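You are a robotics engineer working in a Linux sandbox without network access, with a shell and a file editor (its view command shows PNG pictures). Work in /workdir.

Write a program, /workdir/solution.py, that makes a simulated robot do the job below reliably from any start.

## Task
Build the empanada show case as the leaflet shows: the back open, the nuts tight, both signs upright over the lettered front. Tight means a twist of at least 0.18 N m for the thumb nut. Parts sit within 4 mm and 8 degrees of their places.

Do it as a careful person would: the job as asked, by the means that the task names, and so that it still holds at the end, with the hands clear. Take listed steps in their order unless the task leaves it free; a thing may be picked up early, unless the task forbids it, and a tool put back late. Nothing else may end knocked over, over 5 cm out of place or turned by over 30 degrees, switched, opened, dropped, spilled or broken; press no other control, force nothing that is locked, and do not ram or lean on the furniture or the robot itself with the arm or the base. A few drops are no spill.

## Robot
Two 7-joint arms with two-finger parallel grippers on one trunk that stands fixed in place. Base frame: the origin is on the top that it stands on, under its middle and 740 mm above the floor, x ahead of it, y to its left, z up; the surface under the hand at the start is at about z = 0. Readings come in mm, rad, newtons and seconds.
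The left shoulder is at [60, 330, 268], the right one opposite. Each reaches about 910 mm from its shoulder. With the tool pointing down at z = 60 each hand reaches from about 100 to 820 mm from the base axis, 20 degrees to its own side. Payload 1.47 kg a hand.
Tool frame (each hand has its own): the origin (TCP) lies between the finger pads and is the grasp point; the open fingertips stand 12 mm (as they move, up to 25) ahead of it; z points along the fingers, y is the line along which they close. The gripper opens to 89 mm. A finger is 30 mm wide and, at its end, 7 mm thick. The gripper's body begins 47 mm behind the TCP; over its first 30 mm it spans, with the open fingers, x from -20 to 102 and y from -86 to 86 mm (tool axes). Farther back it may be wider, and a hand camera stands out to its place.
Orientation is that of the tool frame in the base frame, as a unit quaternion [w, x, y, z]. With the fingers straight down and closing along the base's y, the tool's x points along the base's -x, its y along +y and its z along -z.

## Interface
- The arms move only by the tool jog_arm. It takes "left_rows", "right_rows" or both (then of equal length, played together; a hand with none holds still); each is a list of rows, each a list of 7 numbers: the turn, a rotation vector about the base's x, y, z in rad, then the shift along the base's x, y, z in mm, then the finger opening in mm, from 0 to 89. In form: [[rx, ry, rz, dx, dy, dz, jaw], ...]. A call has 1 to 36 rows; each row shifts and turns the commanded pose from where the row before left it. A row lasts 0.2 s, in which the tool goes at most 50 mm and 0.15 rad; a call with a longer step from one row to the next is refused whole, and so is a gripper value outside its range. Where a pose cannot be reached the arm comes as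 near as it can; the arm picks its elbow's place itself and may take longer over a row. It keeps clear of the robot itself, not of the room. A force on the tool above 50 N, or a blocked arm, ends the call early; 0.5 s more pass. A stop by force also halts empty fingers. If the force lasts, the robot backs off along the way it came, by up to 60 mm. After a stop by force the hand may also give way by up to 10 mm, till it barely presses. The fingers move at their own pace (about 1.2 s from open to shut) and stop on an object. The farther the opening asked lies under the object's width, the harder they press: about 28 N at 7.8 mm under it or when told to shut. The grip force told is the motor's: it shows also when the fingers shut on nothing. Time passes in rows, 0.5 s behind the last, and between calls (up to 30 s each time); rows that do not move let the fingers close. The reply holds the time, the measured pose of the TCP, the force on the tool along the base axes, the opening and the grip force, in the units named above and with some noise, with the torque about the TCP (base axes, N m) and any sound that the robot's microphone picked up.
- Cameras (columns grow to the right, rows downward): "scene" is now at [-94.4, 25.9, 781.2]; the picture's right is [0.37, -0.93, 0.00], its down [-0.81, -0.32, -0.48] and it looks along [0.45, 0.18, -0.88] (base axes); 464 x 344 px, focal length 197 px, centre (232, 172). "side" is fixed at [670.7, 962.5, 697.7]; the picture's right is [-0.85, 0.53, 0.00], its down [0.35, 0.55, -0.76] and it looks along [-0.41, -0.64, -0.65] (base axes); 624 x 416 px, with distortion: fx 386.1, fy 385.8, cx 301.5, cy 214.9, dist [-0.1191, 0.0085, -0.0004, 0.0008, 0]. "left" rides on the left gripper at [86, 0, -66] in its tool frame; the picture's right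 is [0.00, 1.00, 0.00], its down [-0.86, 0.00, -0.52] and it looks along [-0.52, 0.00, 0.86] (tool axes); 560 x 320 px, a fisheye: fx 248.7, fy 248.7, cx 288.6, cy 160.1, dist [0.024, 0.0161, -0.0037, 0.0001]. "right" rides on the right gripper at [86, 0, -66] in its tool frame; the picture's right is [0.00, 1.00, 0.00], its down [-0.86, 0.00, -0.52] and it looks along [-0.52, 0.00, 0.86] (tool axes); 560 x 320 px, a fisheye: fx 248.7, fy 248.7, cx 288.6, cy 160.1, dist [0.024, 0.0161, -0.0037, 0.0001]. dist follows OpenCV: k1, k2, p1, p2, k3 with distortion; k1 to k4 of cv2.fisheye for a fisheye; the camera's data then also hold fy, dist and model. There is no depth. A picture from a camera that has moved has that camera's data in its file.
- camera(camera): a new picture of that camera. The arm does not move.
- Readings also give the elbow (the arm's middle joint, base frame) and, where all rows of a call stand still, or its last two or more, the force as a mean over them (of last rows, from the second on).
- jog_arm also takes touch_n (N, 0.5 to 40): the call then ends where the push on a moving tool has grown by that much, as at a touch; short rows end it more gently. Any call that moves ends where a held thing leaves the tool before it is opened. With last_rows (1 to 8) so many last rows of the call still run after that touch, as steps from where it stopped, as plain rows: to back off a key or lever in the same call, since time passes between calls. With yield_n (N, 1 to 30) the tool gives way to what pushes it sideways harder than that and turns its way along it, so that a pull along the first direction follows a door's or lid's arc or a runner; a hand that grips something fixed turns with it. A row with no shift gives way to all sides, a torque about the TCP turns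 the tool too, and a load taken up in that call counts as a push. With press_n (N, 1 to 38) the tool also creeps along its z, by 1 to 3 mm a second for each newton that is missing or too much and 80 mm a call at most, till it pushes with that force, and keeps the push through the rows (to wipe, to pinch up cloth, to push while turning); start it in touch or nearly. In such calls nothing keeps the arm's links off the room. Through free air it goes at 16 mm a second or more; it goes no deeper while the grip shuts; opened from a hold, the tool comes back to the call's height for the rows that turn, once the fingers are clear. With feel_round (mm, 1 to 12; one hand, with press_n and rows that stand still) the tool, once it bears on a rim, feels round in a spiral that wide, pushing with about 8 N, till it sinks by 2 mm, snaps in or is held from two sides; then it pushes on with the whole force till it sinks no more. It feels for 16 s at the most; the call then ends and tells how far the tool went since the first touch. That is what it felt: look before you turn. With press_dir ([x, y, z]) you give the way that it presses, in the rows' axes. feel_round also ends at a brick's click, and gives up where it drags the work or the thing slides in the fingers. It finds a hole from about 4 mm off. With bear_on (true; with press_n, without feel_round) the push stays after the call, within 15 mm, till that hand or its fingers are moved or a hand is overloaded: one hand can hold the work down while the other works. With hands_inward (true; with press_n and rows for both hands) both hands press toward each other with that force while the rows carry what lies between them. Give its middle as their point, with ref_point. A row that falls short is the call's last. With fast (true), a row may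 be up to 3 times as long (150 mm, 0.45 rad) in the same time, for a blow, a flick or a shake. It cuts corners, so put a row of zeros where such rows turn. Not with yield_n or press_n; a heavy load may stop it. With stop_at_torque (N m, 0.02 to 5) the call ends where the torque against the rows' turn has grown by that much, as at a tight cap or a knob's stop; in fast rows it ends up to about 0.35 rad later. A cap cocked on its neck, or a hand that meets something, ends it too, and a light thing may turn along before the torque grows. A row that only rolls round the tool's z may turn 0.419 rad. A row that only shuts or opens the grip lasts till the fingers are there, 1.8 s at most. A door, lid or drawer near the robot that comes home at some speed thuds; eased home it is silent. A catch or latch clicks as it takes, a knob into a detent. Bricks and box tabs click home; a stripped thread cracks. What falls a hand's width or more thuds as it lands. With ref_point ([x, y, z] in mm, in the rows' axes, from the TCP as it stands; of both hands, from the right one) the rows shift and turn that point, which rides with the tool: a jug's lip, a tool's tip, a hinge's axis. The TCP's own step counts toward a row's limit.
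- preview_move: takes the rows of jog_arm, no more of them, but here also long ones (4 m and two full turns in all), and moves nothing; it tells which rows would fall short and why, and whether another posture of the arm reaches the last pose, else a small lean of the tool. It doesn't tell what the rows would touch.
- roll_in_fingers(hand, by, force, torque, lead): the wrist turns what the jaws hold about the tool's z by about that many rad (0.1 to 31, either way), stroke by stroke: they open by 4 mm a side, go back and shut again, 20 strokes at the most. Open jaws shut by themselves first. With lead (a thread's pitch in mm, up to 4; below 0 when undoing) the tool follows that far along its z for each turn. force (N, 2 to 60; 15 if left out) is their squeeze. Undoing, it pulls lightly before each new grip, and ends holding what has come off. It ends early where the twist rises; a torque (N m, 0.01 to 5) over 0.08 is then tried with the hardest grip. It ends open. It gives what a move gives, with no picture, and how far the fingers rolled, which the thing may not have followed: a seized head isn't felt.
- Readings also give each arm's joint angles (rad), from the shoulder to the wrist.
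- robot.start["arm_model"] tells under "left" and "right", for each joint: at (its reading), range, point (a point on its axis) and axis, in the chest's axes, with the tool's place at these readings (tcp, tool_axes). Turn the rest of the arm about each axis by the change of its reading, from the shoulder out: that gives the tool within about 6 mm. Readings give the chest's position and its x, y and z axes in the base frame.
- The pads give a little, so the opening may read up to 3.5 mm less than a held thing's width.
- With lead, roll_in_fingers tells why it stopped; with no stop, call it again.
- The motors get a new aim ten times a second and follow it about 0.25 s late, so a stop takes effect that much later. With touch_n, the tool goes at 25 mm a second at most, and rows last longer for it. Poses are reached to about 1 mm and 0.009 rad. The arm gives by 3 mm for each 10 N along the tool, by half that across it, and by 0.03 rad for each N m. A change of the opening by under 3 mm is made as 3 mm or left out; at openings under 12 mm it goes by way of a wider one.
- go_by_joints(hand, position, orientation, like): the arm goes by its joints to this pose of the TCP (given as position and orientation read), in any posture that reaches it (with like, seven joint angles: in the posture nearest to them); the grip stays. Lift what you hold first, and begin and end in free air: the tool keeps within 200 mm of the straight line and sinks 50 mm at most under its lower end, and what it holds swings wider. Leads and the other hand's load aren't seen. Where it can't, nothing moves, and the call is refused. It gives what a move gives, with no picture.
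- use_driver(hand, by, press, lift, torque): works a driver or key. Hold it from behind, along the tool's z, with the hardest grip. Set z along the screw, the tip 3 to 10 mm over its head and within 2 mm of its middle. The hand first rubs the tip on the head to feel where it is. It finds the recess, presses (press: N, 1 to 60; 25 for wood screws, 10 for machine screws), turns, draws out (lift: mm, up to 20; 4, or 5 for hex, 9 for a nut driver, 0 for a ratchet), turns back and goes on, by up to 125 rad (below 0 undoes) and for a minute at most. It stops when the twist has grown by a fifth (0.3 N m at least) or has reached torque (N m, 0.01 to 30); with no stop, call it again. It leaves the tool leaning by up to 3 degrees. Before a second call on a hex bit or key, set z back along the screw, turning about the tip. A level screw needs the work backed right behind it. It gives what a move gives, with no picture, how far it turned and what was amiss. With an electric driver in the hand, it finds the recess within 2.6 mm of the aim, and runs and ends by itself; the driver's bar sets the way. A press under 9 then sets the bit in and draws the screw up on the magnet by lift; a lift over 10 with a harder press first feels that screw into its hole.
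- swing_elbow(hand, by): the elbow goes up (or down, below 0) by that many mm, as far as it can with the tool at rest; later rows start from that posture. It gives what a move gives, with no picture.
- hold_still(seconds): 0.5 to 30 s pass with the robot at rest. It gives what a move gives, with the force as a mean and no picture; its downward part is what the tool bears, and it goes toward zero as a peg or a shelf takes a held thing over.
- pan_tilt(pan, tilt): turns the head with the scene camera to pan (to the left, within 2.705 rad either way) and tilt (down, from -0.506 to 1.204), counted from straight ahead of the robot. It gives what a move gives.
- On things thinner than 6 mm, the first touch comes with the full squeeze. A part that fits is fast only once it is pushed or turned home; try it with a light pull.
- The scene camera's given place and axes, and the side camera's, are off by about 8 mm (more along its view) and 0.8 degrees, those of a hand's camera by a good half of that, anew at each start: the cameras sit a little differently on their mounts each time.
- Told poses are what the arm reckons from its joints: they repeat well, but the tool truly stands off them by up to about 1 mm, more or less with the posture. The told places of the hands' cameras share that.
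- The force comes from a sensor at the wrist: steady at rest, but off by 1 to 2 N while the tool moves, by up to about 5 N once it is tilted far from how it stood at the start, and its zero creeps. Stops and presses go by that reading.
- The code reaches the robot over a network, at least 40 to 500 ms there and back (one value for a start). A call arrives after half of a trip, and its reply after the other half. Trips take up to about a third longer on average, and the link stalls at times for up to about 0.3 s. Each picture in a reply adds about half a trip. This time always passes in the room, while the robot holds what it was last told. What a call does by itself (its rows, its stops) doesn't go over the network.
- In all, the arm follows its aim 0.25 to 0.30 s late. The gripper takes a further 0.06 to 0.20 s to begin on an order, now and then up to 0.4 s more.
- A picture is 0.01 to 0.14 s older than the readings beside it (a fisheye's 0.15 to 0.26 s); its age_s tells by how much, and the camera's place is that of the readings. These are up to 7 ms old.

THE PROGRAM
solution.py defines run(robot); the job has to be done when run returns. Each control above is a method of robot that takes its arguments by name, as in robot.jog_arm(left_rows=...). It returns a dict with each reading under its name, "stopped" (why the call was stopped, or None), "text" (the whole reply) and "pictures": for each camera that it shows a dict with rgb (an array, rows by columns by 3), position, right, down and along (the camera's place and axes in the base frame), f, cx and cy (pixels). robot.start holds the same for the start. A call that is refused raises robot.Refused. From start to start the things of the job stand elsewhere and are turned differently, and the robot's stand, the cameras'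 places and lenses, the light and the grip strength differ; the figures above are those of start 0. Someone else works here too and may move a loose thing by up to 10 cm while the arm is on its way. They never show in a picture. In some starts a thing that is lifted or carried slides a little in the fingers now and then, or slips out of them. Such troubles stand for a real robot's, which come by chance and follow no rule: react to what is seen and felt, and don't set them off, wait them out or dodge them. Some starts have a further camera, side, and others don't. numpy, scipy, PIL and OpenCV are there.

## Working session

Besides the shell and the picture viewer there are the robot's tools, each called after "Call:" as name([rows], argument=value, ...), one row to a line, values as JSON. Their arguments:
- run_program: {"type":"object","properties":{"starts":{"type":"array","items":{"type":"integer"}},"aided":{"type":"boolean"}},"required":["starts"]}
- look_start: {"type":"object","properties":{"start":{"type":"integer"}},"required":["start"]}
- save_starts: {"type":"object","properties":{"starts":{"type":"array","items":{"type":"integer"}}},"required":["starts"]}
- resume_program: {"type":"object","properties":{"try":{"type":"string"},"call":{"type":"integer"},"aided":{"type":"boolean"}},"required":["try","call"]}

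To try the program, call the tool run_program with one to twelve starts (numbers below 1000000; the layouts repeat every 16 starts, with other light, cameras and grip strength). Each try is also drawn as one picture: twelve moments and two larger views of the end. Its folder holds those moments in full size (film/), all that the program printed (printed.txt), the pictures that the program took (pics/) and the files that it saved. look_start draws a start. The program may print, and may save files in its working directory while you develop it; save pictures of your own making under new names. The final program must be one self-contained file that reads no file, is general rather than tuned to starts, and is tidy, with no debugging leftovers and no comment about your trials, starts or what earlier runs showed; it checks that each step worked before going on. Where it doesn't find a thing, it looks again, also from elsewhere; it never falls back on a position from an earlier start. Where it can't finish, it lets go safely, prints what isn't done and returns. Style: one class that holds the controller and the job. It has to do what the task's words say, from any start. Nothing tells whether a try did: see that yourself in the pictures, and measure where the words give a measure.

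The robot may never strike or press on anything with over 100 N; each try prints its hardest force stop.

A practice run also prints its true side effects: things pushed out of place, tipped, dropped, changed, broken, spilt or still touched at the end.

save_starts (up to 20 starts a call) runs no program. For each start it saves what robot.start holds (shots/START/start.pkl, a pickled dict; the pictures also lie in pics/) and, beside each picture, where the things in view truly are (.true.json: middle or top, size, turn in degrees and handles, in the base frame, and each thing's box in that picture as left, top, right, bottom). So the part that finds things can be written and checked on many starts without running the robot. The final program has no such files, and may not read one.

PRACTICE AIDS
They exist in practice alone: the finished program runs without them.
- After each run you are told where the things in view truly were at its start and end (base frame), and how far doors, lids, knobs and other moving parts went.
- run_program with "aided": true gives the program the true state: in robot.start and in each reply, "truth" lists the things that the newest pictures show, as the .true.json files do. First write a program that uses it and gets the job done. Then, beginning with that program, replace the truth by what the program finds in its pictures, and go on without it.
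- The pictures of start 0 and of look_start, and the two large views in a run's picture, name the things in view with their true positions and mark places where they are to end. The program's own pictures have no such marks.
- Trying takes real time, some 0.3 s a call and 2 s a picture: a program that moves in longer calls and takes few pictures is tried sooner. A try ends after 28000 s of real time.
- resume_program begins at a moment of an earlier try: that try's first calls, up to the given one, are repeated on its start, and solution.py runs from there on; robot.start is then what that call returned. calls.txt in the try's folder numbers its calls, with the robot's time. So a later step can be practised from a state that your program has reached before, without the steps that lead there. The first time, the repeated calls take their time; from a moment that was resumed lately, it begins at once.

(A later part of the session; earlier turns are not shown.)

Call:
run_program(starts=[112,113,114,115,116,117,118,119,120,121,122,123], aided=true)

```text
start 112: the program ran to its end; ended at 2058 s after 982 calls; force stops 0; side effects: none; picture: runs/035_start112/film.png
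truly, at the start (base frame, mm): show case base middle [400.0, 195.0, 84.0], turned -93.0 degrees; tea light middle [331.0, 29.0, 8.0], turned -100.0 degrees; tea light middle [449.0, 29.0, 8.0], turned -87.0 degrees; warming tray middle [391.0, -110.0, 10.0], turned -112.0 degrees; slotted post middle [130.0, -38.0, 68.0], turned -79.0 degrees; slotted post middle [141.0, -97.0, 68.0], turned -79.0 degrees; slotted post middle [152.0, -156.0, 68.0], turned -79.0 degrees; slotted post middle [164.0, -215.0, 68.0], turned -79.0 degrees; long pane middle [208.0, 504.0, 67.0], turned -121.0 degrees; short pane middle [146.0, 488.0, 67.0], turned -121.0 degrees; short pane middle [154.0, 589.0, 67.0], turned -121.0 degrees; show case roof middle [456.0, 511.0, 17.0], turned -103.0 degrees; black flavour sign middle [189.0, 78.0, 30.0], turned -63.0 degrees; yellow flavour sign middle [232.0, 100.0, 30.0], turned -63.0 degrees; thumb nut middle [102.0, 246.0, 7.0], turned -112.0 degrees; thumb nut middle [252.0, 221.0, 7.0], turned -89.0 degrees
truly, at the end (base frame, mm): show case base middle [397.0, 198.0, 84.0], turned -95.0 degrees; tea light middle [396.0, 168.0, 35.0], turned -135.0 degrees; tea light middle [401.0, 225.0, 35.0], turned -85.0 degrees; warming tray middle [398.0, 197.0, 63.0], turned -95.0 degrees; slotted post middle [328.0, 102.0, 87.0], turned -7.0 degrees; slotted post middle [450.0, 91.0, 87.0], turned -97.0 degrees; slotted post middle [467.0, 293.0, 87.0], turned 85.0 degrees; slotted post middle [345.0, 304.0, 87.0], turned -2.0 degrees; long pane middle [338.0, 203.0, 86.0], turned 85.0 degrees; short pane middle [406.0, 299.0, 86.0], turned 175.0 degrees; short pane middle [389.0, 97.0, 86.0], turned 175.0 degrees; show case roof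 middle [398.0, 197.0, 164.0], turned -95.0 degrees; black flavour sign middle [349.0, 244.0, 177.0], turned -95.0 degrees; yellow flavour sign middle [342.0, 159.0, 177.0], turned -95.0 degrees; thumb nut middle [344.0, 305.0, 161.0], turned 6.0 degrees; thumb nut middle [451.0, 91.0, 161.0], turned 128.0 degrees
post: the post would not go home
post: the post would not go home
post: the post would not go home
post: the post would not go in
The show case is built.
built 17
end 2057.0 ['yellow sign']

start 113: the program ran to its end; ended at 1650 s after 877 calls; force stops 1, the hardest at 50 N; side effects: none; picture: runs/035_start113/film.png
truly, at the start (base frame, mm): show case base middle [408.0, 194.0, 84.0], turned -88.0 degrees; tea light middle [199.0, 137.0, 8.0], turned -112.0 degrees; tea light middle [381.0, 16.0, 8.0], turned -93.0 degrees; warming tray middle [361.0, -121.0, 10.0], turned -92.0 degrees; slotted post middle [89.0, 91.0, 68.0], turned -90.0 degrees; slotted post middle [89.0, 31.0, 68.0], turned -90.0 degrees; slotted post middle [89.0, -29.0, 68.0], turned -90.0 degrees; slotted post middle [89.0, -89.0, 68.0], turned -90.0 degrees; long pane middle [233.0, 557.0, 67.0], turned -69.0 degrees; short pane middle [207.0, 499.0, 67.0], turned -69.0 degrees; short pane middle [133.0, 566.0, 67.0], turned -69.0 degrees; show case roof middle [448.0, 516.0, 17.0], turned -124.0 degrees; black flavour sign middle [192.0, 32.0, 30.0], turned -113.0 degrees; yellow flavour sign middle [237.0, 13.0, 30.0], turned -113.0 degrees; thumb nut middle [204.0, 353.0, 7.0], turned -90.0 degrees; thumb nut middle [160.0, 291.0, 7.0], turned -99.0 degrees
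truly, at the end (base frame, mm): show case base middle [407.0, 194.0, 84.0], turned -88.0 degrees; tea light middle [410.0, 167.0, 35.0], turned -65.0 degrees; tea light middle [407.0, 223.0, 35.0], turned -121.0 degrees; warming tray middle [408.0, 193.0, 63.0], turned -88.0 degrees; slotted post middle [349.0, 89.0, 87.0], turned -89.0 degrees; slotted post middle [473.0, 95.0, 87.0], turned 1.0 degrees; slotted post middle [465.0, 298.0, 87.0], turned 1.0 degrees; slotted post middle [342.0, 293.0, 87.0], turned 4.0 degrees; long pane middle [346.0, 191.0, 86.0], turned -88.0 degrees; short pane middle [403.0, 297.0, 86.0], turned -178.0 degrees; short pane middle [411.0, 92.0, 86.0], turned -178.0 degrees; show case roof middle [408.0, 194.0, 164.0], turned -88.0 degrees; black flavour sign middle [355.0, 234.0, 177.0], turned -88.0 degrees; yellow flavour sign middle [359.0, 151.0, 177.0], turned -88.0 degrees; thumb nut middle [341.0, 294.0, 161.0], turned -99.0 degrees; thumb nut middle [465.0, 298.0, 161.0], turned 59.0 degrees
post: the post would not go home
nut: the hand met something
The show case is built.
built 17
end 1649.7 ['yellow sign']

start 114: the program ran to its end; ended at 1720 s after 891 calls; force stops 0; side effects: none; picture: runs/035_start114/film.png
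truly, at the start (base frame, mm): show case base middle [391.0, 235.0, 84.0], turned -84.0 degrees; tea light middle [250.0, 163.0, 8.0], turned -72.0 degrees; tea light middle [263.0, 29.0, 8.0], turned -104.0 degrees; warming tray middle [375.0, -147.0, 10.0], turned -57.0 degrees; slotted post middle [189.0, -9.0, 68.0], turned -93.0 degrees; slotted post middle [187.0, -69.0, 68.0], turned -93.0 degrees; slotted post middle [184.0, -129.0, 68.0], turned -93.0 degrees; slotted post middle [181.0, -189.0, 68.0], turned -93.0 degrees; long pane middle [241.0, 539.0, 67.0], turned -108.0 degrees; short pane middle [184.0, 509.0, 67.0], turned -108.0 degrees; short pane middle [169.0, 609.0, 67.0], turned -108.0 degrees; show case roof middle [444.0, 520.0, 17.0], turned -97.0 degrees; black flavour sign middle [133.0, 99.0, 30.0], turned -78.0 degrees; yellow flavour sign middle [179.0, 109.0, 30.0], turned -78.0 degrees; thumb nut middle [94.0, 250.0, 7.0], turned -89.0 degrees; thumb nut middle [257.0, 362.0, 7.0], turned -75.0 degrees
truly, at the end (base frame, mm): show case base middle [390.0, 234.0, 84.0], turned -85.0 degrees; tea light middle [388.0, 262.0, 35.0], turned 15.0 degrees; tea light middle [393.0, 207.0, 35.0], turned -27.0 degrees; warming tray middle [391.0, 233.0, 63.0], turned -85.0 degrees; slotted post middle [338.0, 128.0, 87.0], turned -86.0 degrees; slotted post middle [461.0, 139.0, 87.0], turned -86.0 degrees; slotted post middle [441.0, 342.0, 87.0], turned 4.0 degrees; slotted post middle [319.0, 330.0, 87.0], turned 9.0 degrees; long pane middle [329.0, 229.0, 86.0], turned 95.0 degrees; short pane middle [380.0, 337.0, 86.0], turned -174.0 degrees; short pane middle [399.0, 134.0, 86.0], turned -174.0 degrees; show case roof middle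 [391.0, 235.0, 164.0], turned -84.0 degrees; black flavour sign middle [335.0, 272.0, 177.0], turned -84.0 degrees; yellow flavour sign middle [343.0, 188.0, 177.0], turned -85.0 degrees; thumb nut middle [319.0, 330.0, 161.0], turned 173.0 degrees; thumb nut middle [338.0, 127.0, 161.0], turned 41.0 degrees
nut: the nut left the fingers
The show case is built.
built 17
end 1720.3 ['yellow sign']

start 115: the program ran to its end; ended at 1770 s after 830 calls; force stops 0; side effects: none; picture: runs/035_start115/film.png
truly, at the start (base frame, mm): show case base middle [374.0, 226.0, 84.0], turned -81.0 degrees; tea light middle [297.0, 13.0, 8.0], turned -105.0 degrees; tea light middle [426.0, 59.0, 8.0], turned -94.0 degrees; warming tray middle [394.0, -77.0, 10.0], turned -86.0 degrees; slotted post middle [217.0, -14.0, 68.0], turned -88.0 degrees; slotted post middle [219.0, -74.0, 68.0], turned -88.0 degrees; slotted post middle [220.0, -134.0, 68.0], turned -88.0 degrees; slotted post middle [222.0, -194.0, 68.0], turned -88.0 degrees; long pane middle [220.0, 528.0, 67.0], turned -99.0 degrees; short pane middle [169.0, 490.0, 67.0], turned -99.0 degrees; short pane middle [139.0, 587.0, 67.0], turned -99.0 degrees; show case roof middle [424.0, 509.0, 17.0], turned -105.0 degrees; black flavour sign middle [130.0, 95.0, 30.0], turned -67.0 degrees; yellow flavour sign middle [174.0, 114.0, 30.0], turned -67.0 degrees; thumb nut middle [135.0, 270.0, 7.0], turned -103.0 degrees; thumb nut middle [156.0, 322.0, 7.0], turned -100.0 degrees
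truly, at the end (base frame, mm): show case base middle [373.0, 225.0, 84.0], turned -81.0 degrees; tea light middle [379.0, 196.0, 35.0], turned -6.0 degrees; tea light middle [370.0, 253.0, 35.0], turned -95.0 degrees; warming tray middle [375.0, 224.0, 63.0], turned -81.0 degrees; slotted post middle [328.0, 116.0, 87.0], turned -82.0 degrees; slotted post middle [450.0, 134.0, 87.0], turned -82.0 degrees; slotted post middle [419.0, 335.0, 87.0], turned -80.0 degrees; slotted post middle [297.0, 317.0, 87.0], turned 9.0 degrees; long pane middle [313.0, 216.0, 86.0], turned 99.0 degrees; short pane middle [358.0, 325.0, 86.0], turned -172.0 degrees; short pane middle [390.0, 125.0, 86.0], turned 9.0 degrees; show case roof middle [374.0, 225.0, 164.0], turned -82.0 degrees; black flavour sign middle [317.0, 258.0, 177.0], turned -81.0 degrees; yellow flavour sign middle [329.0, 176.0, 177.0], turned -82.0 degrees; thumb nut middle [450.0, 134.0, 161.0], turned 98.0 degrees; thumb nut middle [297.0, 317.0, 161.0], turned 25.0 degrees
post: the post left the fingers
The show case is built.
built 17
end 1769.0 ['yellow sign']

start 116: the program ran to its end; ended at 1541 s after 738 calls; force stops 0; side effects: none; picture: runs/035_start116/film.png
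truly, at the start (base frame, mm): show case base middle [388.0, 212.0, 84.0], turned -80.0 degrees; tea light middle [274.0, 28.0, 8.0], turned -95.0 degrees; tea light middle [468.0, 32.0, 8.0], turned -98.0 degrees; warming tray middle [364.0, -116.0, 10.0], turned -96.0 degrees; slotted post middle [195.0, -62.0, 68.0], turned -75.0 degrees; slotted post middle [210.0, -120.0, 68.0], turned -75.0 degrees; slotted post middle [225.0, -178.0, 68.0], turned -75.0 degrees; slotted post middle [240.0, -236.0, 68.0], turned -75.0 degrees; long pane middle [195.0, 554.0, 67.0], turned -64.0 degrees; short pane middle [174.0, 494.0, 67.0], turned -64.0 degrees; short pane middle [94.0, 554.0, 67.0], turned -64.0 degrees; show case roof middle [501.0, 510.0, 17.0], turned -119.0 degrees; black flavour sign middle [134.0, 104.0, 30.0], turned -79.0 degrees; yellow flavour sign middle [181.0, 113.0, 30.0], turned -79.0 degrees; thumb nut middle [237.0, 314.0, 7.0], turned -78.0 degrees; thumb nut middle [181.0, 366.0, 7.0], turned -85.0 degrees
truly, at the end (base frame, mm): show case base middle [386.0, 211.0, 84.0], turned -79.0 degrees; tea light middle [391.0, 182.0, 35.0], turned -89.0 degrees; tea light middle [381.0, 238.0, 35.0], turned -117.0 degrees; warming tray middle [386.0, 210.0, 63.0], turned -79.0 degrees; slotted post middle [345.0, 99.0, 87.0], turned -76.0 degrees; slotted post middle [466.0, 123.0, 87.0], turned -171.0 degrees; slotted post middle [428.0, 322.0, 87.0], turned -79.0 degrees; slotted post middle [306.0, 299.0, 87.0], turned 12.0 degrees; long pane middle [326.0, 199.0, 86.0], turned -79.0 degrees; short pane middle [367.0, 310.0, 86.0], turned -170.0 degrees; short pane middle [405.0, 112.0, 86.0], turned 11.0 degrees; show case roof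 middle [386.0, 210.0, 164.0], turned -79.0 degrees; black flavour sign middle [327.0, 242.0, 177.0], turned -79.0 degrees; yellow flavour sign middle [342.0, 160.0, 177.0], turned -79.0 degrees; thumb nut middle [306.0, 299.0, 161.0], turned 176.0 degrees; thumb nut middle [344.0, 99.0, 161.0], turned -164.0 degrees
The show case is built.
built 17
end 1540.2 ['yellow sign']

start 117: the program ran to its end; ended at 1821 s after 916 calls; force stops 0; side effects: none; picture: runs/035_start117/film.png
truly, at the start (base frame, mm): show case base middle [413.0, 204.0, 84.0], turned -93.0 degrees; tea light middle [310.0, -16.0, 8.0], turned -100.0 degrees; tea light middle [425.0, 9.0, 8.0], turned -87.0 degrees; warming tray middle [421.0, -125.0, 10.0], turned -89.0 degrees; slotted post middle [221.0, -33.0, 68.0], turned -106.0 degrees; slotted post middle [204.0, -90.0, 68.0], turned -106.0 degrees; slotted post middle [188.0, -148.0, 68.0], turned -106.0 degrees; slotted post middle [171.0, -206.0, 68.0], turned -106.0 degrees; long pane middle [251.0, 569.0, 67.0], turned -70.0 degrees; short pane middle [224.0, 512.0, 67.0], turned -70.0 degrees; short pane middle [151.0, 581.0, 67.0], turned -70.0 degrees; show case roof middle [449.0, 522.0, 17.0], turned -70.0 degrees; black flavour sign middle [165.0, 70.0, 30.0], turned -105.0 degrees; yellow flavour sign middle [212.0, 57.0, 30.0], turned -105.0 degrees; thumb nut middle [194.0, 358.0, 7.0], turned -111.0 degrees; thumb nut middle [279.0, 335.0, 7.0], turned -103.0 degrees
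truly, at the end (base frame, mm): show case base middle [413.0, 204.0, 84.0], turned -93.0 degrees; tea light middle [412.0, 176.0, 35.0], turned -29.0 degrees; tea light middle [414.0, 231.0, 35.0], turned -60.0 degrees; warming tray middle [412.0, 203.0, 63.0], turned -93.0 degrees; slotted post middle [345.0, 105.0, 87.0], turned -92.0 degrees; slotted post middle [469.0, 99.0, 87.0], turned -96.0 degrees; slotted post middle [481.0, 302.0, 87.0], turned -94.0 degrees; slotted post middle [356.0, 309.0, 87.0], turned -3.0 degrees; long pane middle [350.0, 207.0, 86.0], turned -93.0 degrees; short pane middle [418.0, 306.0, 86.0], turned 177.0 degrees; short pane middle [407.0, 103.0, 86.0], turned 177.0 degrees; show case roof middle [413.0, 204.0, 164.0], turned -93.0 degrees; black flavour sign middle [363.0, 249.0, 177.0], turned -94.0 degrees; yellow flavour sign middle [358.0, 165.0, 177.0], turned -94.0 degrees; thumb nut middle [345.0, 105.0, 161.0], turned -90.0 degrees; thumb nut middle [481.0, 302.0, 161.0], turned -173.0 degrees
nut: the nut is not where it was
nut: the nut left the fingers
nut: the arm could not reach
nut: the arm could not reach
nut: the arm could not reach
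nut: the arm could not reach
The show case is built.
built 17
end 1821.2 ['yellow sign']

start 118: the program ran to its end; ended at 1509 s after 779 calls; force stops 0; side effects: none; picture: runs/035_start118/film.png
truly, at the start (base frame, mm): show case base middle [376.0, 225.0, 84.0], turned -81.0 degrees; tea light middle [317.0, 41.0, 8.0], turned -80.0 degrees; tea light middle [443.0, 30.0, 8.0], turned -82.0 degrees; warming tray middle [291.0, -137.0, 10.0], turned -97.0 degrees; slotted post middle [119.0, 18.0, 68.0], turned -93.0 degrees; slotted post middle [116.0, -41.0, 68.0], turned -93.0 degrees; slotted post middle [113.0, -101.0, 68.0], turned -93.0 degrees; slotted post middle [109.0, -161.0, 68.0], turned -93.0 degrees; long pane middle [254.0, 547.0, 67.0], turned -79.0 degrees; short pane middle [218.0, 495.0, 67.0], turned -79.0 degrees; short pane middle [157.0, 575.0, 67.0], turned -79.0 degrees; show case roof middle [423.0, 542.0, 17.0], turned -70.0 degrees; black flavour sign middle [182.0, 61.0, 30.0], turned -84.0 degrees; yellow flavour sign middle [229.0, 66.0, 30.0], turned -84.0 degrees; thumb nut middle [170.0, 375.0, 7.0], turned -75.0 degrees; thumb nut middle [221.0, 300.0, 7.0], turned -99.0 degrees
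truly, at the end (base frame, mm): show case base middle [376.0, 225.0, 84.0], turned -82.0 degrees; tea light middle [372.0, 252.0, 35.0], turned -26.0 degrees; tea light middle [380.0, 197.0, 35.0], turned 1.0 degrees; warming tray middle [377.0, 224.0, 63.0], turned -82.0 degrees; slotted post middle [330.0, 115.0, 87.0], turned -82.0 degrees; slotted post middle [452.0, 134.0, 87.0], turned -81.0 degrees; slotted post middle [422.0, 335.0, 87.0], turned 8.0 degrees; slotted post middle [300.0, 317.0, 87.0], turned 9.0 degrees; long pane middle [315.0, 216.0, 86.0], turned -82.0 degrees; short pane middle [361.0, 326.0, 86.0], turned -172.0 degrees; short pane middle [391.0, 125.0, 86.0], turned 8.0 degrees; show case roof middle [377.0, 225.0, 164.0], turned -81.0 degrees; black flavour sign middle [319.0, 258.0, 177.0], turned -81.0 degrees; yellow flavour sign middle [332.0, 176.0, 177.0], turned -81.0 degrees; thumb nut middle [300.0, 317.0, 161.0], turned 135.0 degrees; thumb nut middle [452.0, 133.0, 161.0], turned 94.0 degrees
The show case is built.
built 17
end 1509.0 ['yellow sign']

start 119: the program ran to its end; ended at 1794 s after 891 calls; force stops 0; side effects: none; picture: runs/035_start119/film.png
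truly, at the start (base frame, mm): show case base middle [392.0, 220.0, 84.0], turned -80.0 degrees; tea light middle [326.0, -6.0, 8.0], turned -98.0 degrees; tea light middle [420.0, 23.0, 8.0], turned -78.0 degrees; warming tray middle [425.0, -137.0, 10.0], turned -80.0 degrees; slotted post middle [128.0, -20.0, 68.0], turned -93.0 degrees; slotted post middle [125.0, -80.0, 68.0], turned -93.0 degrees; slotted post middle [121.0, -140.0, 68.0], turned -93.0 degrees; slotted post middle [118.0, -200.0, 68.0], turned -93.0 degrees; long pane middle [217.0, 520.0, 67.0], turned -81.0 degrees; short pane middle [179.0, 468.0, 67.0], turned -81.0 degrees; short pane middle [120.0, 550.0, 67.0], turned -81.0 degrees; show case roof middle [471.0, 535.0, 17.0], turned -73.0 degrees; black flavour sign middle [196.0, 71.0, 30.0], turned -87.0 degrees; yellow flavour sign middle [244.0, 74.0, 30.0], turned -87.0 degrees; thumb nut middle [175.0, 358.0, 7.0], turned -86.0 degrees; thumb nut middle [313.0, 387.0, 7.0], turned -122.0 degrees
truly, at the end (base frame, mm): show case base middle [397.0, 230.0, 84.0], turned -82.0 degrees; tea light middle [402.0, 202.0, 35.0], turned -91.0 degrees; tea light middle [393.0, 258.0, 35.0], turned 19.0 degrees; warming tray middle [398.0, 231.0, 63.0], turned -82.0 degrees; slotted post middle [351.0, 120.0, 87.0], turned -83.0 degrees; slotted post middle [473.0, 137.0, 87.0], turned -82.0 degrees; slotted post middle [444.0, 339.0, 87.0], turned 8.0 degrees; slotted post middle [322.0, 321.0, 87.0], turned 12.0 degrees; long pane middle [337.0, 220.0, 86.0], turned -82.0 degrees; short pane middle [382.0, 330.0, 86.0], turned -172.0 degrees; short pane middle [413.0, 128.0, 86.0], turned 8.0 degrees; show case roof middle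 [397.0, 231.0, 164.0], turned -82.0 degrees; black flavour sign middle [340.0, 265.0, 177.0], turned -82.0 degrees; yellow flavour sign middle [352.0, 182.0, 177.0], turned -82.0 degrees; thumb nut middle [473.0, 138.0, 161.0], turned -46.0 degrees; thumb nut middle [350.0, 120.0, 161.0], turned -166.0 degrees
tray: the tray left the fingers
nut: the nut is not where it was
nut: the hand met something
short pane: it does not show in its place
The show case is built.
built 17
end 1793.3 ['yellow sign']

start 120: the program ran to its end; ended at 1528 s after 788 calls; force stops 0; side effects: none; picture: runs/035_start120/film.png
truly, at the start (base frame, mm): show case base middle [414.0, 203.0, 84.0], turned -92.0 degrees; tea light middle [299.0, 2.0, 8.0], turned -80.0 degrees; tea light middle [398.0, 35.0, 8.0], turned -62.0 degrees; warming tray middle [385.0, -123.0, 10.0], turned -109.0 degrees; slotted post middle [123.0, -12.0, 68.0], turned -58.0 degrees; slotted post middle [154.0, -63.0, 68.0], turned -58.0 degrees; slotted post middle [186.0, -114.0, 68.0], turned -58.0 degrees; slotted post middle [218.0, -165.0, 68.0], turned -58.0 degrees; long pane middle [254.0, 542.0, 67.0], turned -97.0 degrees; short pane middle [204.0, 502.0, 67.0], turned -97.0 degrees; short pane middle [170.0, 597.0, 67.0], turned -97.0 degrees; show case roof middle [455.0, 498.0, 17.0], turned -91.0 degrees; black flavour sign middle [180.0, 91.0, 30.0], turned -83.0 degrees; yellow flavour sign middle [228.0, 97.0, 30.0], turned -83.0 degrees; thumb nut middle [267.0, 228.0, 7.0], turned -79.0 degrees; thumb nut middle [229.0, 304.0, 7.0], turned -60.0 degrees
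truly, at the end (base frame, mm): show case base middle [413.0, 203.0, 84.0], turned -93.0 degrees; tea light middle [413.0, 176.0, 35.0], turned -8.0 degrees; tea light middle [415.0, 231.0, 35.0], turned -30.0 degrees; warming tray middle [414.0, 202.0, 63.0], turned -93.0 degrees; slotted post middle [346.0, 103.0, 87.0], turned -3.0 degrees; slotted post middle [470.0, 98.0, 87.0], turned -93.0 degrees; slotted post middle [479.0, 302.0, 87.0], turned 87.0 degrees; slotted post middle [355.0, 307.0, 87.0], turned -1.0 degrees; long pane middle [351.0, 205.0, 86.0], turned -93.0 degrees; short pane middle [417.0, 305.0, 86.0], turned 177.0 degrees; short pane middle [408.0, 101.0, 86.0], turned 177.0 degrees; show case roof middle [413.0, 202.0, 164.0], turned -92.0 degrees; black flavour sign middle [363.0, 247.0, 177.0], turned -93.0 degrees; yellow flavour sign middle [359.0, 163.0, 177.0], turned -93.0 degrees; thumb nut middle [470.0, 98.0, 161.0], turned 3.0 degrees; thumb nut middle [480.0, 302.0, 161.0], turned 35.0 degrees
tea light: the tea light is not where it was
The show case is built.
built 17
end 1527.7 ['yellow sign']

start 121: the program ran to its end; ended at 1578 s after 774 calls; force stops 0; side effects: none; picture: runs/035_start121/film.png
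truly, at the start (base frame, mm): show case base middle [399.0, 227.0, 84.0], turned -100.0 degrees; tea light middle [288.0, 12.0, 8.0], turned -91.0 degrees; tea light middle [471.0, 15.0, 8.0], turned -75.0 degrees; warming tray middle [416.0, -127.0, 10.0], turned -59.0 degrees; slotted post middle [176.0, -55.0, 68.0], turned -78.0 degrees; slotted post middle [188.0, -114.0, 68.0], turned -78.0 degrees; slotted post middle [200.0, -173.0, 68.0], turned -78.0 degrees; slotted post middle [212.0, -231.0, 68.0], turned -78.0 degrees; long pane middle [234.0, 547.0, 67.0], turned -65.0 degrees; short pane middle [211.0, 487.0, 67.0], turned -65.0 degrees; short pane middle [133.0, 551.0, 67.0], turned -65.0 degrees; show case roof middle [443.0, 542.0, 17.0], turned -96.0 degrees; black flavour sign middle [184.0, 102.0, 30.0], turned -85.0 degrees; yellow flavour sign middle [232.0, 107.0, 30.0], turned -85.0 degrees; thumb nut middle [258.0, 308.0, 7.0], turned -60.0 degrees; thumb nut middle [127.0, 250.0, 7.0], turned -74.0 degrees
truly, at the end (base frame, mm): show case base middle [398.0, 226.0, 84.0], turned -100.0 degrees; tea light middle [394.0, 197.0, 35.0], turned -86.0 degrees; tea light middle [404.0, 253.0, 35.0], turned -9.0 degrees; warming tray middle [399.0, 225.0, 63.0], turned -100.0 degrees; slotted post middle [320.0, 135.0, 87.0], turned -8.0 degrees; slotted post middle [443.0, 114.0, 87.0], turned -100.0 degrees; slotted post middle [476.0, 316.0, 87.0], turned 80.0 degrees; slotted post middle [354.0, 338.0, 87.0], turned -10.0 degrees; long pane middle [336.0, 235.0, 86.0], turned -100.0 degrees; short pane middle [415.0, 328.0, 86.0], turned 170.0 degrees; short pane middle [383.0, 125.0, 86.0], turned -10.0 degrees; show case roof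 middle [399.0, 225.0, 164.0], turned -100.0 degrees; black flavour sign middle [354.0, 275.0, 177.0], turned -99.0 degrees; yellow flavour sign middle [341.0, 193.0, 177.0], turned -100.0 degrees; thumb nut middle [320.0, 136.0, 161.0], turned -76.0 degrees; thumb nut middle [354.0, 337.0, 161.0], turned 40.0 degrees
short pane: it does not show in its place
The show case is built.
built 17
end 1577.3 ['yellow sign']

start 122: the program ran to its end; ended at 1611 s after 835 calls; force stops 0; side effects: none; picture: runs/035_start122/film.png
truly, at the start (base frame, mm): show case base middle [390.0, 171.0, 84.0], turned -101.0 degrees; tea light middle [270.0, -39.0, 8.0], turned -85.0 degrees; tea light middle [339.0, -7.0, 8.0], turned -66.0 degrees; warming tray middle [421.0, -172.0, 10.0], turned -63.0 degrees; slotted post middle [166.0, -83.0, 68.0], turned -123.0 degrees; slotted post middle [133.0, -133.0, 68.0], turned -123.0 degrees; slotted post middle [100.0, -183.0, 68.0], turned -123.0 degrees; slotted post middle [68.0, -233.0, 68.0], turned -123.0 degrees; long pane middle [250.0, 479.0, 67.0], turned -88.0 degrees; short pane middle [207.0, 432.0, 67.0], turned -88.0 degrees; short pane middle [159.0, 521.0, 67.0], turned -88.0 degrees; show case roof middle [439.0, 464.0, 17.0], turned -61.0 degrees; black flavour sign middle [168.0, 60.0, 30.0], turned -109.0 degrees; yellow flavour sign middle [214.0, 45.0, 30.0], turned -109.0 degrees; thumb nut middle [251.0, 265.0, 7.0], turned -94.0 degrees; thumb nut middle [178.0, 289.0, 7.0], turned -111.0 degrees
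truly, at the end (base frame, mm): show case base middle [390.0, 171.0, 84.0], turned -101.0 degrees; tea light middle [386.0, 142.0, 35.0], turned -91.0 degrees; tea light middle [396.0, 197.0, 35.0], turned -106.0 degrees; warming tray middle [391.0, 169.0, 63.0], turned -101.0 degrees; slotted post middle [310.0, 81.0, 87.0], turned -101.0 degrees; slotted post middle [432.0, 60.0, 87.0], turned -101.0 degrees; slotted post middle [470.0, 259.0, 87.0], turned -102.0 degrees; slotted post middle [348.0, 282.0, 87.0], turned -100.0 degrees; long pane middle [330.0, 181.0, 86.0], turned -101.0 degrees; short pane middle [409.0, 272.0, 86.0], turned 169.0 degrees; short pane middle [371.0, 71.0, 86.0], turned 170.0 degrees; show case roof middle [391.0, 171.0, 164.0], turned -101.0 degrees; black flavour sign middle [348.0, 221.0, 177.0], turned -101.0 degrees; yellow flavour sign middle [332.0, 139.0, 177.0], turned -101.0 degrees; thumb nut middle [470.0, 259.0, 161.0], turned -172.0 degrees; thumb nut middle [348.0, 282.0, 161.0], turned -26.0 degrees
tea light: the tea light is not where it was
The show case is built.
built 17
end 1611.2 ['yellow sign']

start 123: the program ran to its end; ended at 1552 s after 813 calls; force stops 0; side effects: none; picture: runs/035_start123/film.png
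truly, at the start (base frame, mm): show case base middle [358.0, 229.0, 84.0], turned -88.0 degrees; tea light middle [271.0, 40.0, 8.0], turned -80.0 degrees; tea light middle [355.0, 36.0, 8.0], turned -94.0 degrees; warming tray middle [342.0, -82.0, 10.0], turned -102.0 degrees; slotted post middle [210.0, -76.0, 68.0], turned -125.0 degrees; slotted post middle [176.0, -125.0, 68.0], turned -125.0 degrees; slotted post middle [142.0, -175.0, 68.0], turned -125.0 degrees; slotted post middle [108.0, -224.0, 68.0], turned -125.0 degrees; long pane middle [201.0, 524.0, 67.0], turned -99.0 degrees; short pane middle [150.0, 487.0, 67.0], turned -99.0 degrees; short pane middle [118.0, 582.0, 67.0], turned -99.0 degrees; show case roof middle [459.0, 507.0, 17.0], turned -93.0 degrees; black flavour sign middle [141.0, 74.0, 30.0], turned -128.0 degrees; yellow flavour sign middle [179.0, 45.0, 30.0], turned -128.0 degrees; thumb nut middle [62.0, 245.0, 7.0], turned -99.0 degrees; thumb nut middle [197.0, 300.0, 7.0], turned -88.0 degrees
truly, at the end (base frame, mm): show case base middle [357.0, 229.0, 84.0], turned -88.0 degrees; tea light middle [359.0, 201.0, 35.0], turned -108.0 degrees; tea light middle [357.0, 256.0, 35.0], turned -93.0 degrees; warming tray middle [359.0, 228.0, 63.0], turned -88.0 degrees; slotted post middle [298.0, 125.0, 87.0], turned -88.0 degrees; slotted post middle [422.0, 129.0, 87.0], turned -89.0 degrees; slotted post middle [416.0, 332.0, 87.0], turned -89.0 degrees; slotted post middle [293.0, 329.0, 87.0], turned -87.0 degrees; long pane middle [296.0, 226.0, 86.0], turned -89.0 degrees; short pane middle [354.0, 331.0, 86.0], turned -178.0 degrees; short pane middle [360.0, 128.0, 86.0], turned -178.0 degrees; show case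 roof middle [358.0, 229.0, 164.0], turned -88.0 degrees; black flavour sign middle [306.0, 269.0, 177.0], turned -88.0 degrees; yellow flavour sign middle [307.0, 185.0, 177.0], turned -88.0 degrees; thumb nut middle [292.0, 329.0, 161.0], turned 71.0 degrees; thumb nut middle [416.0, 333.0, 161.0], turned -111.0 degrees
The show case is built.
built 17
end 1551.4 ['yellow sign']
```

```bash
cd /workdir && cat lg && for s in 112 113 114 115 116 117 118 119 120 121 122 123; do echo $s $(grep -h "TORQUE" runs/035_start$s/log.txt | awk '{print $3"/"$5}') $(grep END runs/035_start$s/log.txt | cut -c1-30); done; grep -n "PRINT" runs/035_start{112,113,117,119,121}/log.txt
```

```text
#!/bin/bash
sed -E -e 's/left joints allow a turn about the tool.s z of: \[[^]]*\]//; s/  */ /g; s/\[ /[/g; s/j3 [-0-9.]* //; s/\{.touch_n.: ([0-9.]*)\}/t\1/; s/stopped in row/stop/; s/, /,/g; s/jog_ //' "$@" | grep -v -E "fit#[0-9]* [a-z]* rack| spot "
112 -0.04/27.7 -0.03/27.6 -0.01/28.3 -0.04/28.0 2057.0 END wall 4195 {'jog_arm
113 -0.03/28.1 0.01/27.9 0.03/27.8 0.01/27.8 1649.7 END wall 3489 {'go_by_j
114 -0.03/27.7 0.01/28.2 0.03/27.7 0.03/27.7 1720.3 END wall 3681 {'go_by_j
115 0.02/27.7 0.02/27.6 0.01/28.2 -0.02/27.7 1769.0 END wall 3660 {'jog_arm
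116 0.07/27.8 0.05/27.7 -0.04/28.3 0.04/27.6 1540.2 END wall 3410 {'jog_arm
117 -0.01/27.0 -0.03/27.4 -0.06/27.6 -0.02/27.8 1821.2 END wall 3756 {'go_by_j
118 0.01/28.0 -0.03/27.5 0.01/28.4 -0.06/27.7 1509.0 END wall 3220 {'go_by_j
119 0.07/28.2 0.02/27.8 0.0/28.2 0.12/27.7 1793.3 END wall 3701 {'jog_arm
120 -0.02/27.6 -0.04/27.8 0.0/28.4 0.01/27.7 1527.7 END wall 3332 {'jog_arm
121 -0.08/26.0 -0.03/25.8 -0.06/25.7 -0.03/25.8 1577.3 END wall 3361 {'go_by_j
122 0.01/26.9 -0.02/26.6 -0.02/26.6 -0.05/26.8 1611.2 END wall 3485 {'jog_arm
123 -0.04/27.4 -0.06/28.2 -0.05/27.8 -0.04/27.8 1551.4 END wall 3493 {'go_by_j
runs/035_start112/log.txt:443: 849.9 PRINT post: the post would not go home
runs/035_start112/log.txt:497: 898.2 PRINT post: the post would not go home
runs/035_start112/log.txt:551: 945.5 PRINT post: the post would not go home
runs/035_start112/log.txt:554: 948.7 PRINT post: the post would not go in
runs/035_start112/log.txt:1104:2057.0 PRINT The show case is built.
runs/035_start113/log.txt:437: 664.5 PRINT post: the post would not go home
runs/035_start113/log.txt:607: 919.1 PRINT nut: the hand met something
runs/035_start113/log.txt:994:1649.7 PRINT The show case is built.
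runs/035_start117/log.txt:171: 277.9 PRINT nut: the nut is not where it was
runs/035_start117/log.txt:224: 413.2 PRINT nut: the nut left the fingers
runs/035_start117/log.txt:268: 496.7 PRINT nut: the arm could not reach
runs/035_start117/log.txt:275: 501.6 PRINT nut: the arm could not reach
runs/035_start117/log.txt:282: 505.9 PRINT nut: the arm could not reach
runs/035_start117/log.txt:289: 510.1 PRINT nut: the arm could not reach
runs/035_start117/log.txt:985:1821.2 PRINT The show case is built.
runs/035_start119/log.txt:132: 198.0 PRINT tray: the tray left the fingers
runs/035_start119/log.txt:222: 421.6 PRINT nut: the nut is not where it was
runs/035_start119/log.txt:259: 523.2 PRINT nut: the hand met something
runs/035_start119/log.txt:580:1040.0 PRINT short pane: it does not show in its place
runs/035_start119/log.txt:1048:1793.3 PRINT The show case is built.
runs/035_start121/log.txt:401: 729.3 PRINT short pane: it does not show in its place
runs/035_start121/log.txt:861:1577.3 PRINT The show case is built.
```

View /workdir/runs/035_start119/film.png

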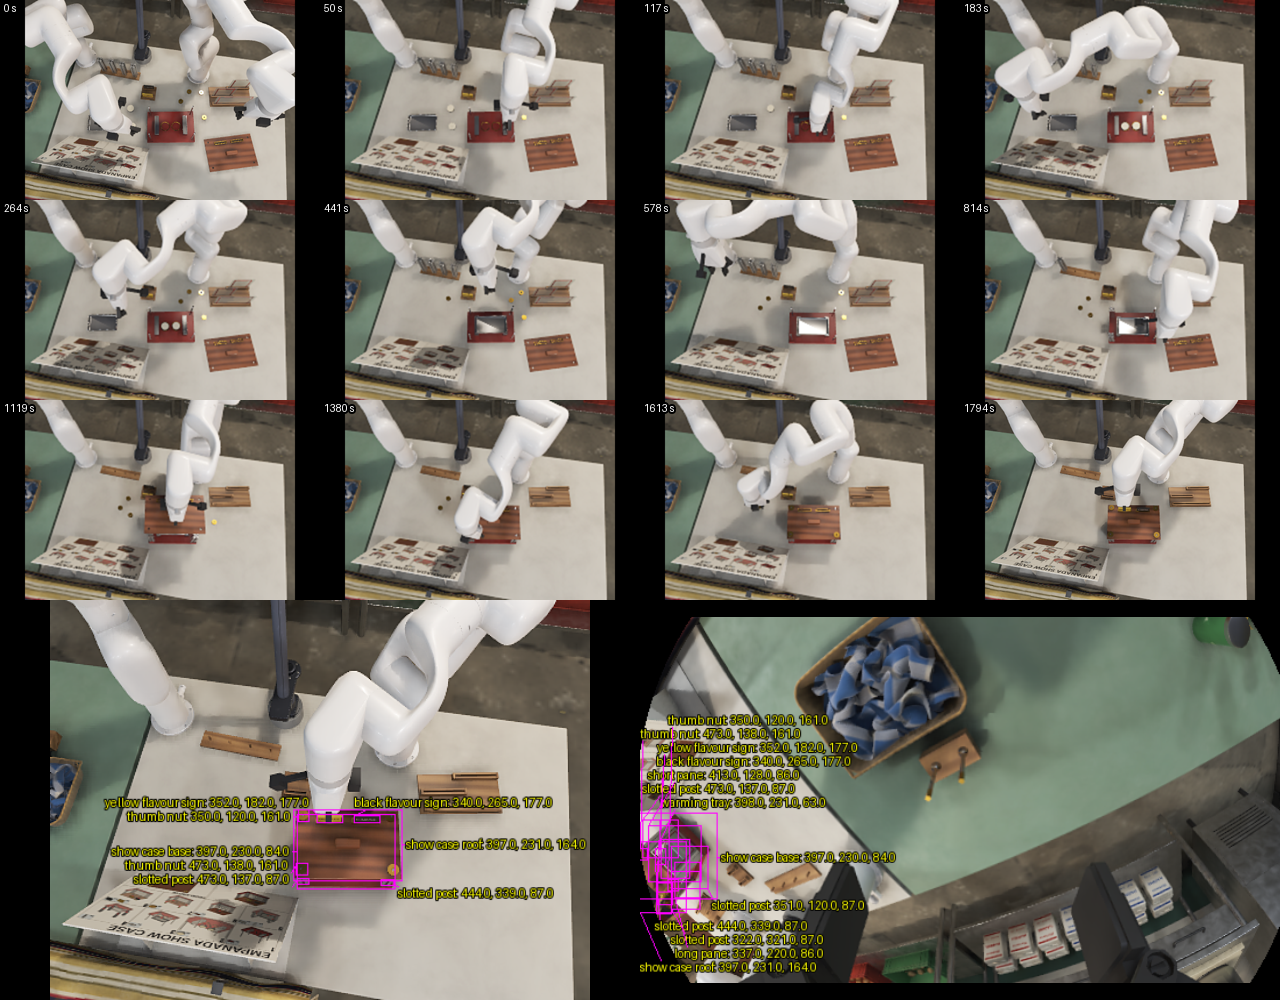

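```bash
cd /workdir && sed -n '385,445p' runs/035_start112/log.txt | ./lg | cut -c1-220; echo ......; sed -n '552,600p' runs/035_start112/log.txt | ./lg | cut -c1-220
```

```text
 791.1 4 [330.5 -121.7 159.4] tw104 w 41.6 F [-0.5 0.3 -0.1] T [-0.04,-0.08,0.01]
 792.4 fit#127 post v55 q0.94 [330. -122.1] d [-0.3 -0.3 0.4] vs truth [-0. -1.1 0. ] 0.7 z0 tilt 0/0
 794.0 1 [330.4 -121.6 159.4] tw105 w 41.6 F [-0.7 0.2 0. ] T [-0.02,-0.11,0.01]
 797.3 12 t5 [330.3 -121.9 103.9] tw105 w 41.6 F [-0.7 0.1 0. ] T [-0.01,-0.12,0.01]
 799.0 1 [330.2 -121.8 104.1] tw105 w 24.1 F [-0.8 0.2 0.2] T [-0.02,-0.12,0.01]
 800.9 5 [330.6 -122.4 130.8] tw105 w 24.1 F [-0.7 0.3 1.3] T [-0.05,-0.14,0.01]
 802.9 5 [329.8 -121.8 315.1] tw105 w 24.1 F [-1. 0.4 -1.1] T [-0.05,-0.15,0.0]
 807.0 15 [343.8 300.6 314. ] case[-103. -61.9] tw93 w 24.1 F [-0.8 0.4 -1.2] T [-0.05,-0.13,0.01]
 807.0 chose [343.7 299.9 132. ] slant 0 twist 93 room 12 berth 147 strain 0
 808.6 truth in hand [4. -0.9 26. ] tilt 1
 808.6 fit#128 post v56 q0.20 [343.5 299.9] d [7.3] HELD
 808.6 fit#129 post v56 q0.52 [343.4 299.9] d [-11.1] HELD
 808.6 fit#130 post v56 q0.52 [343.4 299.9] d [0.9] HELD
 808.6 fit#131 base v56 q0.69 [400.2 193.5] d [0.8 0.3 -0. ] vs truth [0.2 -1.5 -84. ] -0.2 z0 tilt 0/0
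 810.3 1 [344. 300.4 314. ] case[-103.6 -62.1] tw93 w 24.1 F [-0.8 0.3 -1.3] T [-0.04,-0.13,0.01]
 812.8 8 t3 [343.7 299.7 291.2] case[-102.9 -62.3] tw93 w 24.1 F [-0.6 -1.3 -1. ] T [-0.26,-0.07,0.02]
 816.4 24 t7 [344.2 298.5 235.6] case[-101.7 -61.7] tw93 w 24.1 F [-1.1 -2.9 -0.6] T [-0.07,-0.12,0.01] stop 14: TOUCH
 818.0 truth in hand [2.9 -0.2 -2.5] tilt 2
 818.0 fit#132 post v57 q0.66 [344. 298.] d [3.6] HELD
 818.0 fit#133 post v57 q0.45 [344. 298.] d [10.8] HELD
 818.0 fit#134 post v57 q0.29 [343.9 297.9] d [4.] HELD
 821.2 36 t6 [344.4 298. 223.2] case[-101.2 -61.5] tw93 w 24.1 F [-2.2 -3.7 0.4] T [0.0,-0.05,0.02] stop 9: TOUCH
 823.0 truth in hand [3.1 -0.3 -3.4] tilt 2
 823.0 fit#135 post v58 q0.74 [344.1 297.9] d [3.9] HELD
 823.0 fit#136 post v58 q0.50 [344.1 297.9] d [11.1] HELD
 823.0 fit#137 post v58 q0.33 [344.1 297.9] d [4.2] HELD
 824.6 1 [343.9 298.2 223.1] case[-101.4 -62. ] tw93 w 24.1 F [-1.1 -6.4 -3.2] T [0.04,-0.03,0.02]
 825.7 1 [342.8 298.5 223.6] case[-101.6 -63.1] tw93 w 24.1 F [-0.8 -6.5 -5.7] T [0.01,-0.03,0.01]
 827.2 34 t6 [343. 298.7 223.8] case[-101.8 -63. ] tw93 w 24.1 F [-1.4 -3.8 0.4] T [0.01,-0.05,0.01] stop 3: TOUCH
 828.9 truth in hand [3.6 -0.2 -3. ] tilt 2
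 828.9 fit#138 post v59 q0.73 [344.7 296.5] d [3.8] HELD
 828.9 fit#139 post v59 q0.36 [344.7 296.4] d [10.8] HELD
 828.9 fit#140 post v59 q0.28 [344.9 296.1] d [4.6] HELD
 830.7 1 [343.7 299.1 223.7] case[-102.3 -62.3] tw91 w 24.1 F [-4. -7.6 -1.6] T [-0.18,0.19,0.02]
 832.2 34 t6 [344. 299.1 223.5] case[-102.3 -62. ] tw91 w 24.1 F [-1.9 -4. 0.4] T [0.02,-0.03,0.02] stop 3: TOUCH
 834.0 truth in hand [4. -0.8 -3.5] tilt 2
 834.0 fit#141 post v60 q0.68 [344.7 297. ] d [4.6] HELD
 834.0 fit#142 post v60 q0.37 [344.8 296.9] d [11.6] HELD
 834.0 fit#143 post v60 q0.28 [344.9 296.7] d [5.4] HELD
 835.6 1 [344.1 299.6 223.5] case[-102.8 -61.9] tw95 w 24.1 F [-2.8 -6.1 -2.2] T [-0.21,0.14,0.01]
 836.7 1 [344. 299.6 223.9] case[-102.8 -62. ] tw95 w 24.1 F [-1.3 -6.9 -5.7] T [-0.23,0.07,0.02]
 838.3 34 t6 [343.8 299.6 223.8] case[-102.8 -62.2] tw95 w 24.1 F [-2. -4.5 0.4] T [-0.2,0.18,0.01] stop 3: TOUCH
 840.0 truth in hand [3.7 -0.7 -3.5] tilt 2
 840.0 fit#144 post v61 q0.72 [345.2 297.3] d [3.9] HELD
 840.0 fit#145 post v61 q0.37 [345.3 297.2] d [10.9] HELD
 840.0 fit#146 post v61 q0.25 [345.4 297. ] d [4.6] HELD
 841.7 1 [344. 299.4 224.1] case[-102.6 -62. ] tw93 w 24.1 F [-2.2 -6.7 -3.7] T [-0.17,0.27,0.02]
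 843.1 34 t6 [344.1 299.4 223.8] case[-102.6 -61.9] tw93 w 24.1 F [-2.6 -4. -0.7] T [0.01,0.13,0.01] stop 3: TOUCH
 844.9 truth in hand [4. -1.4 -2.6] tilt 2
 844.9 fit#147 post v62 q0.72 [346.1 296.9] d [3.3] HELD
 844.9 fit#148 post v62 q0.32 [346.3 296.8] d [8.6] HELD
 844.9 fit#149 post v62 q0.28 [346.5 296.5] d [4.2] HELD
 846.6 1 [344.7 299.2 224.5] case[-102.4 -61.3] tw93 w 24.1 F [-1.2 -6.6 -3.1] T [-0.42,-0.08,0.01]
 848.1 34 t6 [344.9 299.1 224.1] case[-102.3 -61.1] tw93 w 24.1 F [-1.4 -4.3 -1.6] T [-0.07,-0.09,0.01] stop 3: TOUCH
 849.9 truth in hand [2.7 -0.7 -3.8] tilt 2
 849.9 fit#150 post v63 q0.57 [344.3 299.7] d [4.1] HELD
 849.9 fit#151 post v63 q0.47 [344.3 299.8] d [11.3] HELD
 849.9 fit#152 post v63 q0.25 [344.2 299.9] d [4.2] HELD
 849.9 PRINT post: the post would not go home
 852.1 3 [346. 300.1 315.3] case[-103.4 -60. ] tw93 w 24.1 F [-0.8 0.4 -1.1] T [-0.04,-0.12,0.01]
 853.1 1 [344.3 298.1 315.1] case[-101.3 -61.6] tw93 w 24.1 F [-0.4 0.5 -1. ] T [-0.07,-0.07,0.01]
......
 947.6 3 [346.2 303.4 315.7] case[-103.6 -60.6] tw91 w 24.1 F [-0.5 0.5 -1.2] T [-0.07,-0.08,0.0]
 948.7 1 [345.9 300.9 315.1] case[-101.1 -60.7] tw92 w 24.1 F [-0.3 0.4 -0.9] T [-0.05,-0.04,0.0]
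 948.7 PRINT post: the post would not go in
 948.7 stand post 
 956.6 13 [210.7 -32.4 315.2] tw113 w 24.1 F [-0.5 0.7 -0.9] T [-0.1,-0.09,0.0]
 956.6 chose [210.2 -31.8 134.6] slant 0 twist 112 room 35 berth 75 strain 0
 958.7 4 [210.7 -31.8 179. ] tw113 w 24.1 F [-0.5 1.1 -1. ] T [-0.15,-0.08,0.01]
 962.4 17 t2 [210.9 -31.9 131.9] tw113 w 24.1 F [-0.6 0.7 1. ] T [-0.05,-0.07,0.0] stop 15: TOUCH
 964.1 1 [210.9 -32. 131.8] tw113 w 41.6 F [-0.4 0.6 0.3] T [-0.07,-0.08,0.01]
 965.6 3 [210.6 -31.9 160.9] tw113 w 41.6 F [-0.3 0.5 0.1] T [-0.06,-0.05,0.0]
 967.4 4 [210.9 -31.6 314.8] tw113 w 41.6 F [-0.4 0.6 0.3] T [-0.08,-0.07,0.0]
 968.5 1 [210.9 -31.6 314.5] tw113 w 41.6 F [-0.4 0.6 0.4] T [-0.08,-0.07,0.0]
 968.5 survey post v80
 972.5 go_b [400.2 560.4 369.8] tw-34 w 41.6 F [-0.5 0.5 0.2] T [-0.05,-0.09,-0.01]
 976.9 go_b [300. 399.6 369.9] tw-106 w 41.6 F [-0.6 0.3 0.1] T [-0.03,-0.09,0.02]
 982.3 go_b [400.4 300. 369.2] case[-104.2 -6.3] tw5 w 41.6 F [-0.8 0.6 0.1] T [-0.07,-0.13,-0.02]
 987.6 go_b [299.9 200. 370.5] case[3. -99.1] tw118 w 41.6 F [-0.4 0.6 0.6] T [-0.08,-0.06,-0.01]
 991.3 go_b [220. -20.5 370.3] tw155 w 41.6 F [-0.4 1. 0.3] T [-0.14,-0.06,-0.02]
 996.0 go_b [300.4 -170.7 369.5] tw64 w 41.6 F [-0.8 0.8 0.5] T [-0.11,-0.12,-0.02]
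1000.2 go_b [380. -0.9 370.2] tw46 w 41.6 F [-0.5 0.5 0.1] T [-0.05,-0.08,0.0]
1001.6 fit#203 base v86 q0.75 [398.1 197.6] d [-2. -1. -0.5] vs truth [1.1 -0.4 -84. ] 0.3 z0 tilt 0/0
1001.6 seek post [210. -32. 0.]
1010.5 1 [380.1 -0.8 370.2] tw46 w 88.9 F [-0.5 0.3 0.2] T [-0.03,-0.08,0.0]
1016.2 go_b [127.7 40.9 325. ] tw-145 w 88.9 F [-0.5 0.5 0.4] T [-0.06,-0.09,0.01]
1019.9 go_b [210.3 -32.1 324.5] tw-110 w 88.9 F [-0.3 0.3 0.4] T [-0.03,-0.05,0.0]
1023.8 go_b [168.6 -75.8 325.2] tw-58 w 88.9 F [-0.6 0.5 0.3] T [-0.06,-0.1,0.01]
1027.6 go_b [211.4 -142. 325.3] tw-17 w 88.9 F [-0.3 0.8 1. ] T [-0.09,-0.04,0.0]
1031.3 go_b [322.6 -145.6 325.3] tw15 w 88.9 F [-0.6 0.7 0.3] T [-0.09,-0.1,0.01]
1035.1 go_b [370.4 -35.7 324.9] tw48 w 88.9 F [-0.4 0.8 0.3] T [-0.11,-0.06,0.01]
1038.8 go_b [327.5 76.3 325.3] case[126.7 -60.3] tw86 w 88.9 F [-0.3 0.6 0.5] T [-0.07,-0.06,0.0]
1042.8 go_b [219.7 128.3 324.7] tw138 w 88.9 F [-0.5 0.5 0.7] T [-0.06,-0.08,0.0]
1044.2 rummage#0 post v87+8 12s [212.9 -29.6 79.7] [213.6 -28.8 61.6] [211.2 -30. 100.4]
1044.2 any#221 q0.90 [211.3 -30.8 59.8] vs truth [0.3 -0.8 -0.2] 0.6 z0 tilt 0/0
1044.2 any#222 q0.90 [211.3 -30.8 59.8] vs truth [0.3 -0.8 -0.2] 0.6 z0 tilt 0/0
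1044.2 stock post [211.3 -30.8 60. ] z axis [0. 0. 1.] vs truth [0.3 -0.8 0. ] 0.6 z0 tilt 0/0
1044.2 stock roof[456. 512.] nut[271. -2.] nut[360. -33.] nut[270. -91.] nut[271. -180.] long pane short pane short pane yellow sign black sign post*[211. -31.]
1044.2 take post [211.3 -30.8 0. ] slant 0 
1076.2 go_b [211.7 -31. 315.2] tw113 w 88.9 F [-0.7 0.4 0.7] T [-0.04,-0.1,0.0]
1076.2 chose [211.3 -30.8 105. ] slant 0 twist 113 room 33 berth 67 strain 0
1077.9 fit#227 post v95 q0.82 [210.8 -31.3] d [-0.5 -0.5 0.7] vs truth [-0.2 -1.3 0. ] 1.3 z0 tilt 0/0
1080.2 4 [210.7 -31.3 159.9] tw114 w 41.6 F [-0.8 0.5 0.1] T [-0.05,-0.12,0.0]
1081.5 fit#228 post v96 q0.89 [210.7 -31.9] d [-0.1 -0.7 -0.7] vs truth [-0.3 -1.9 0. ] 0.6 z0 tilt 0/0
```

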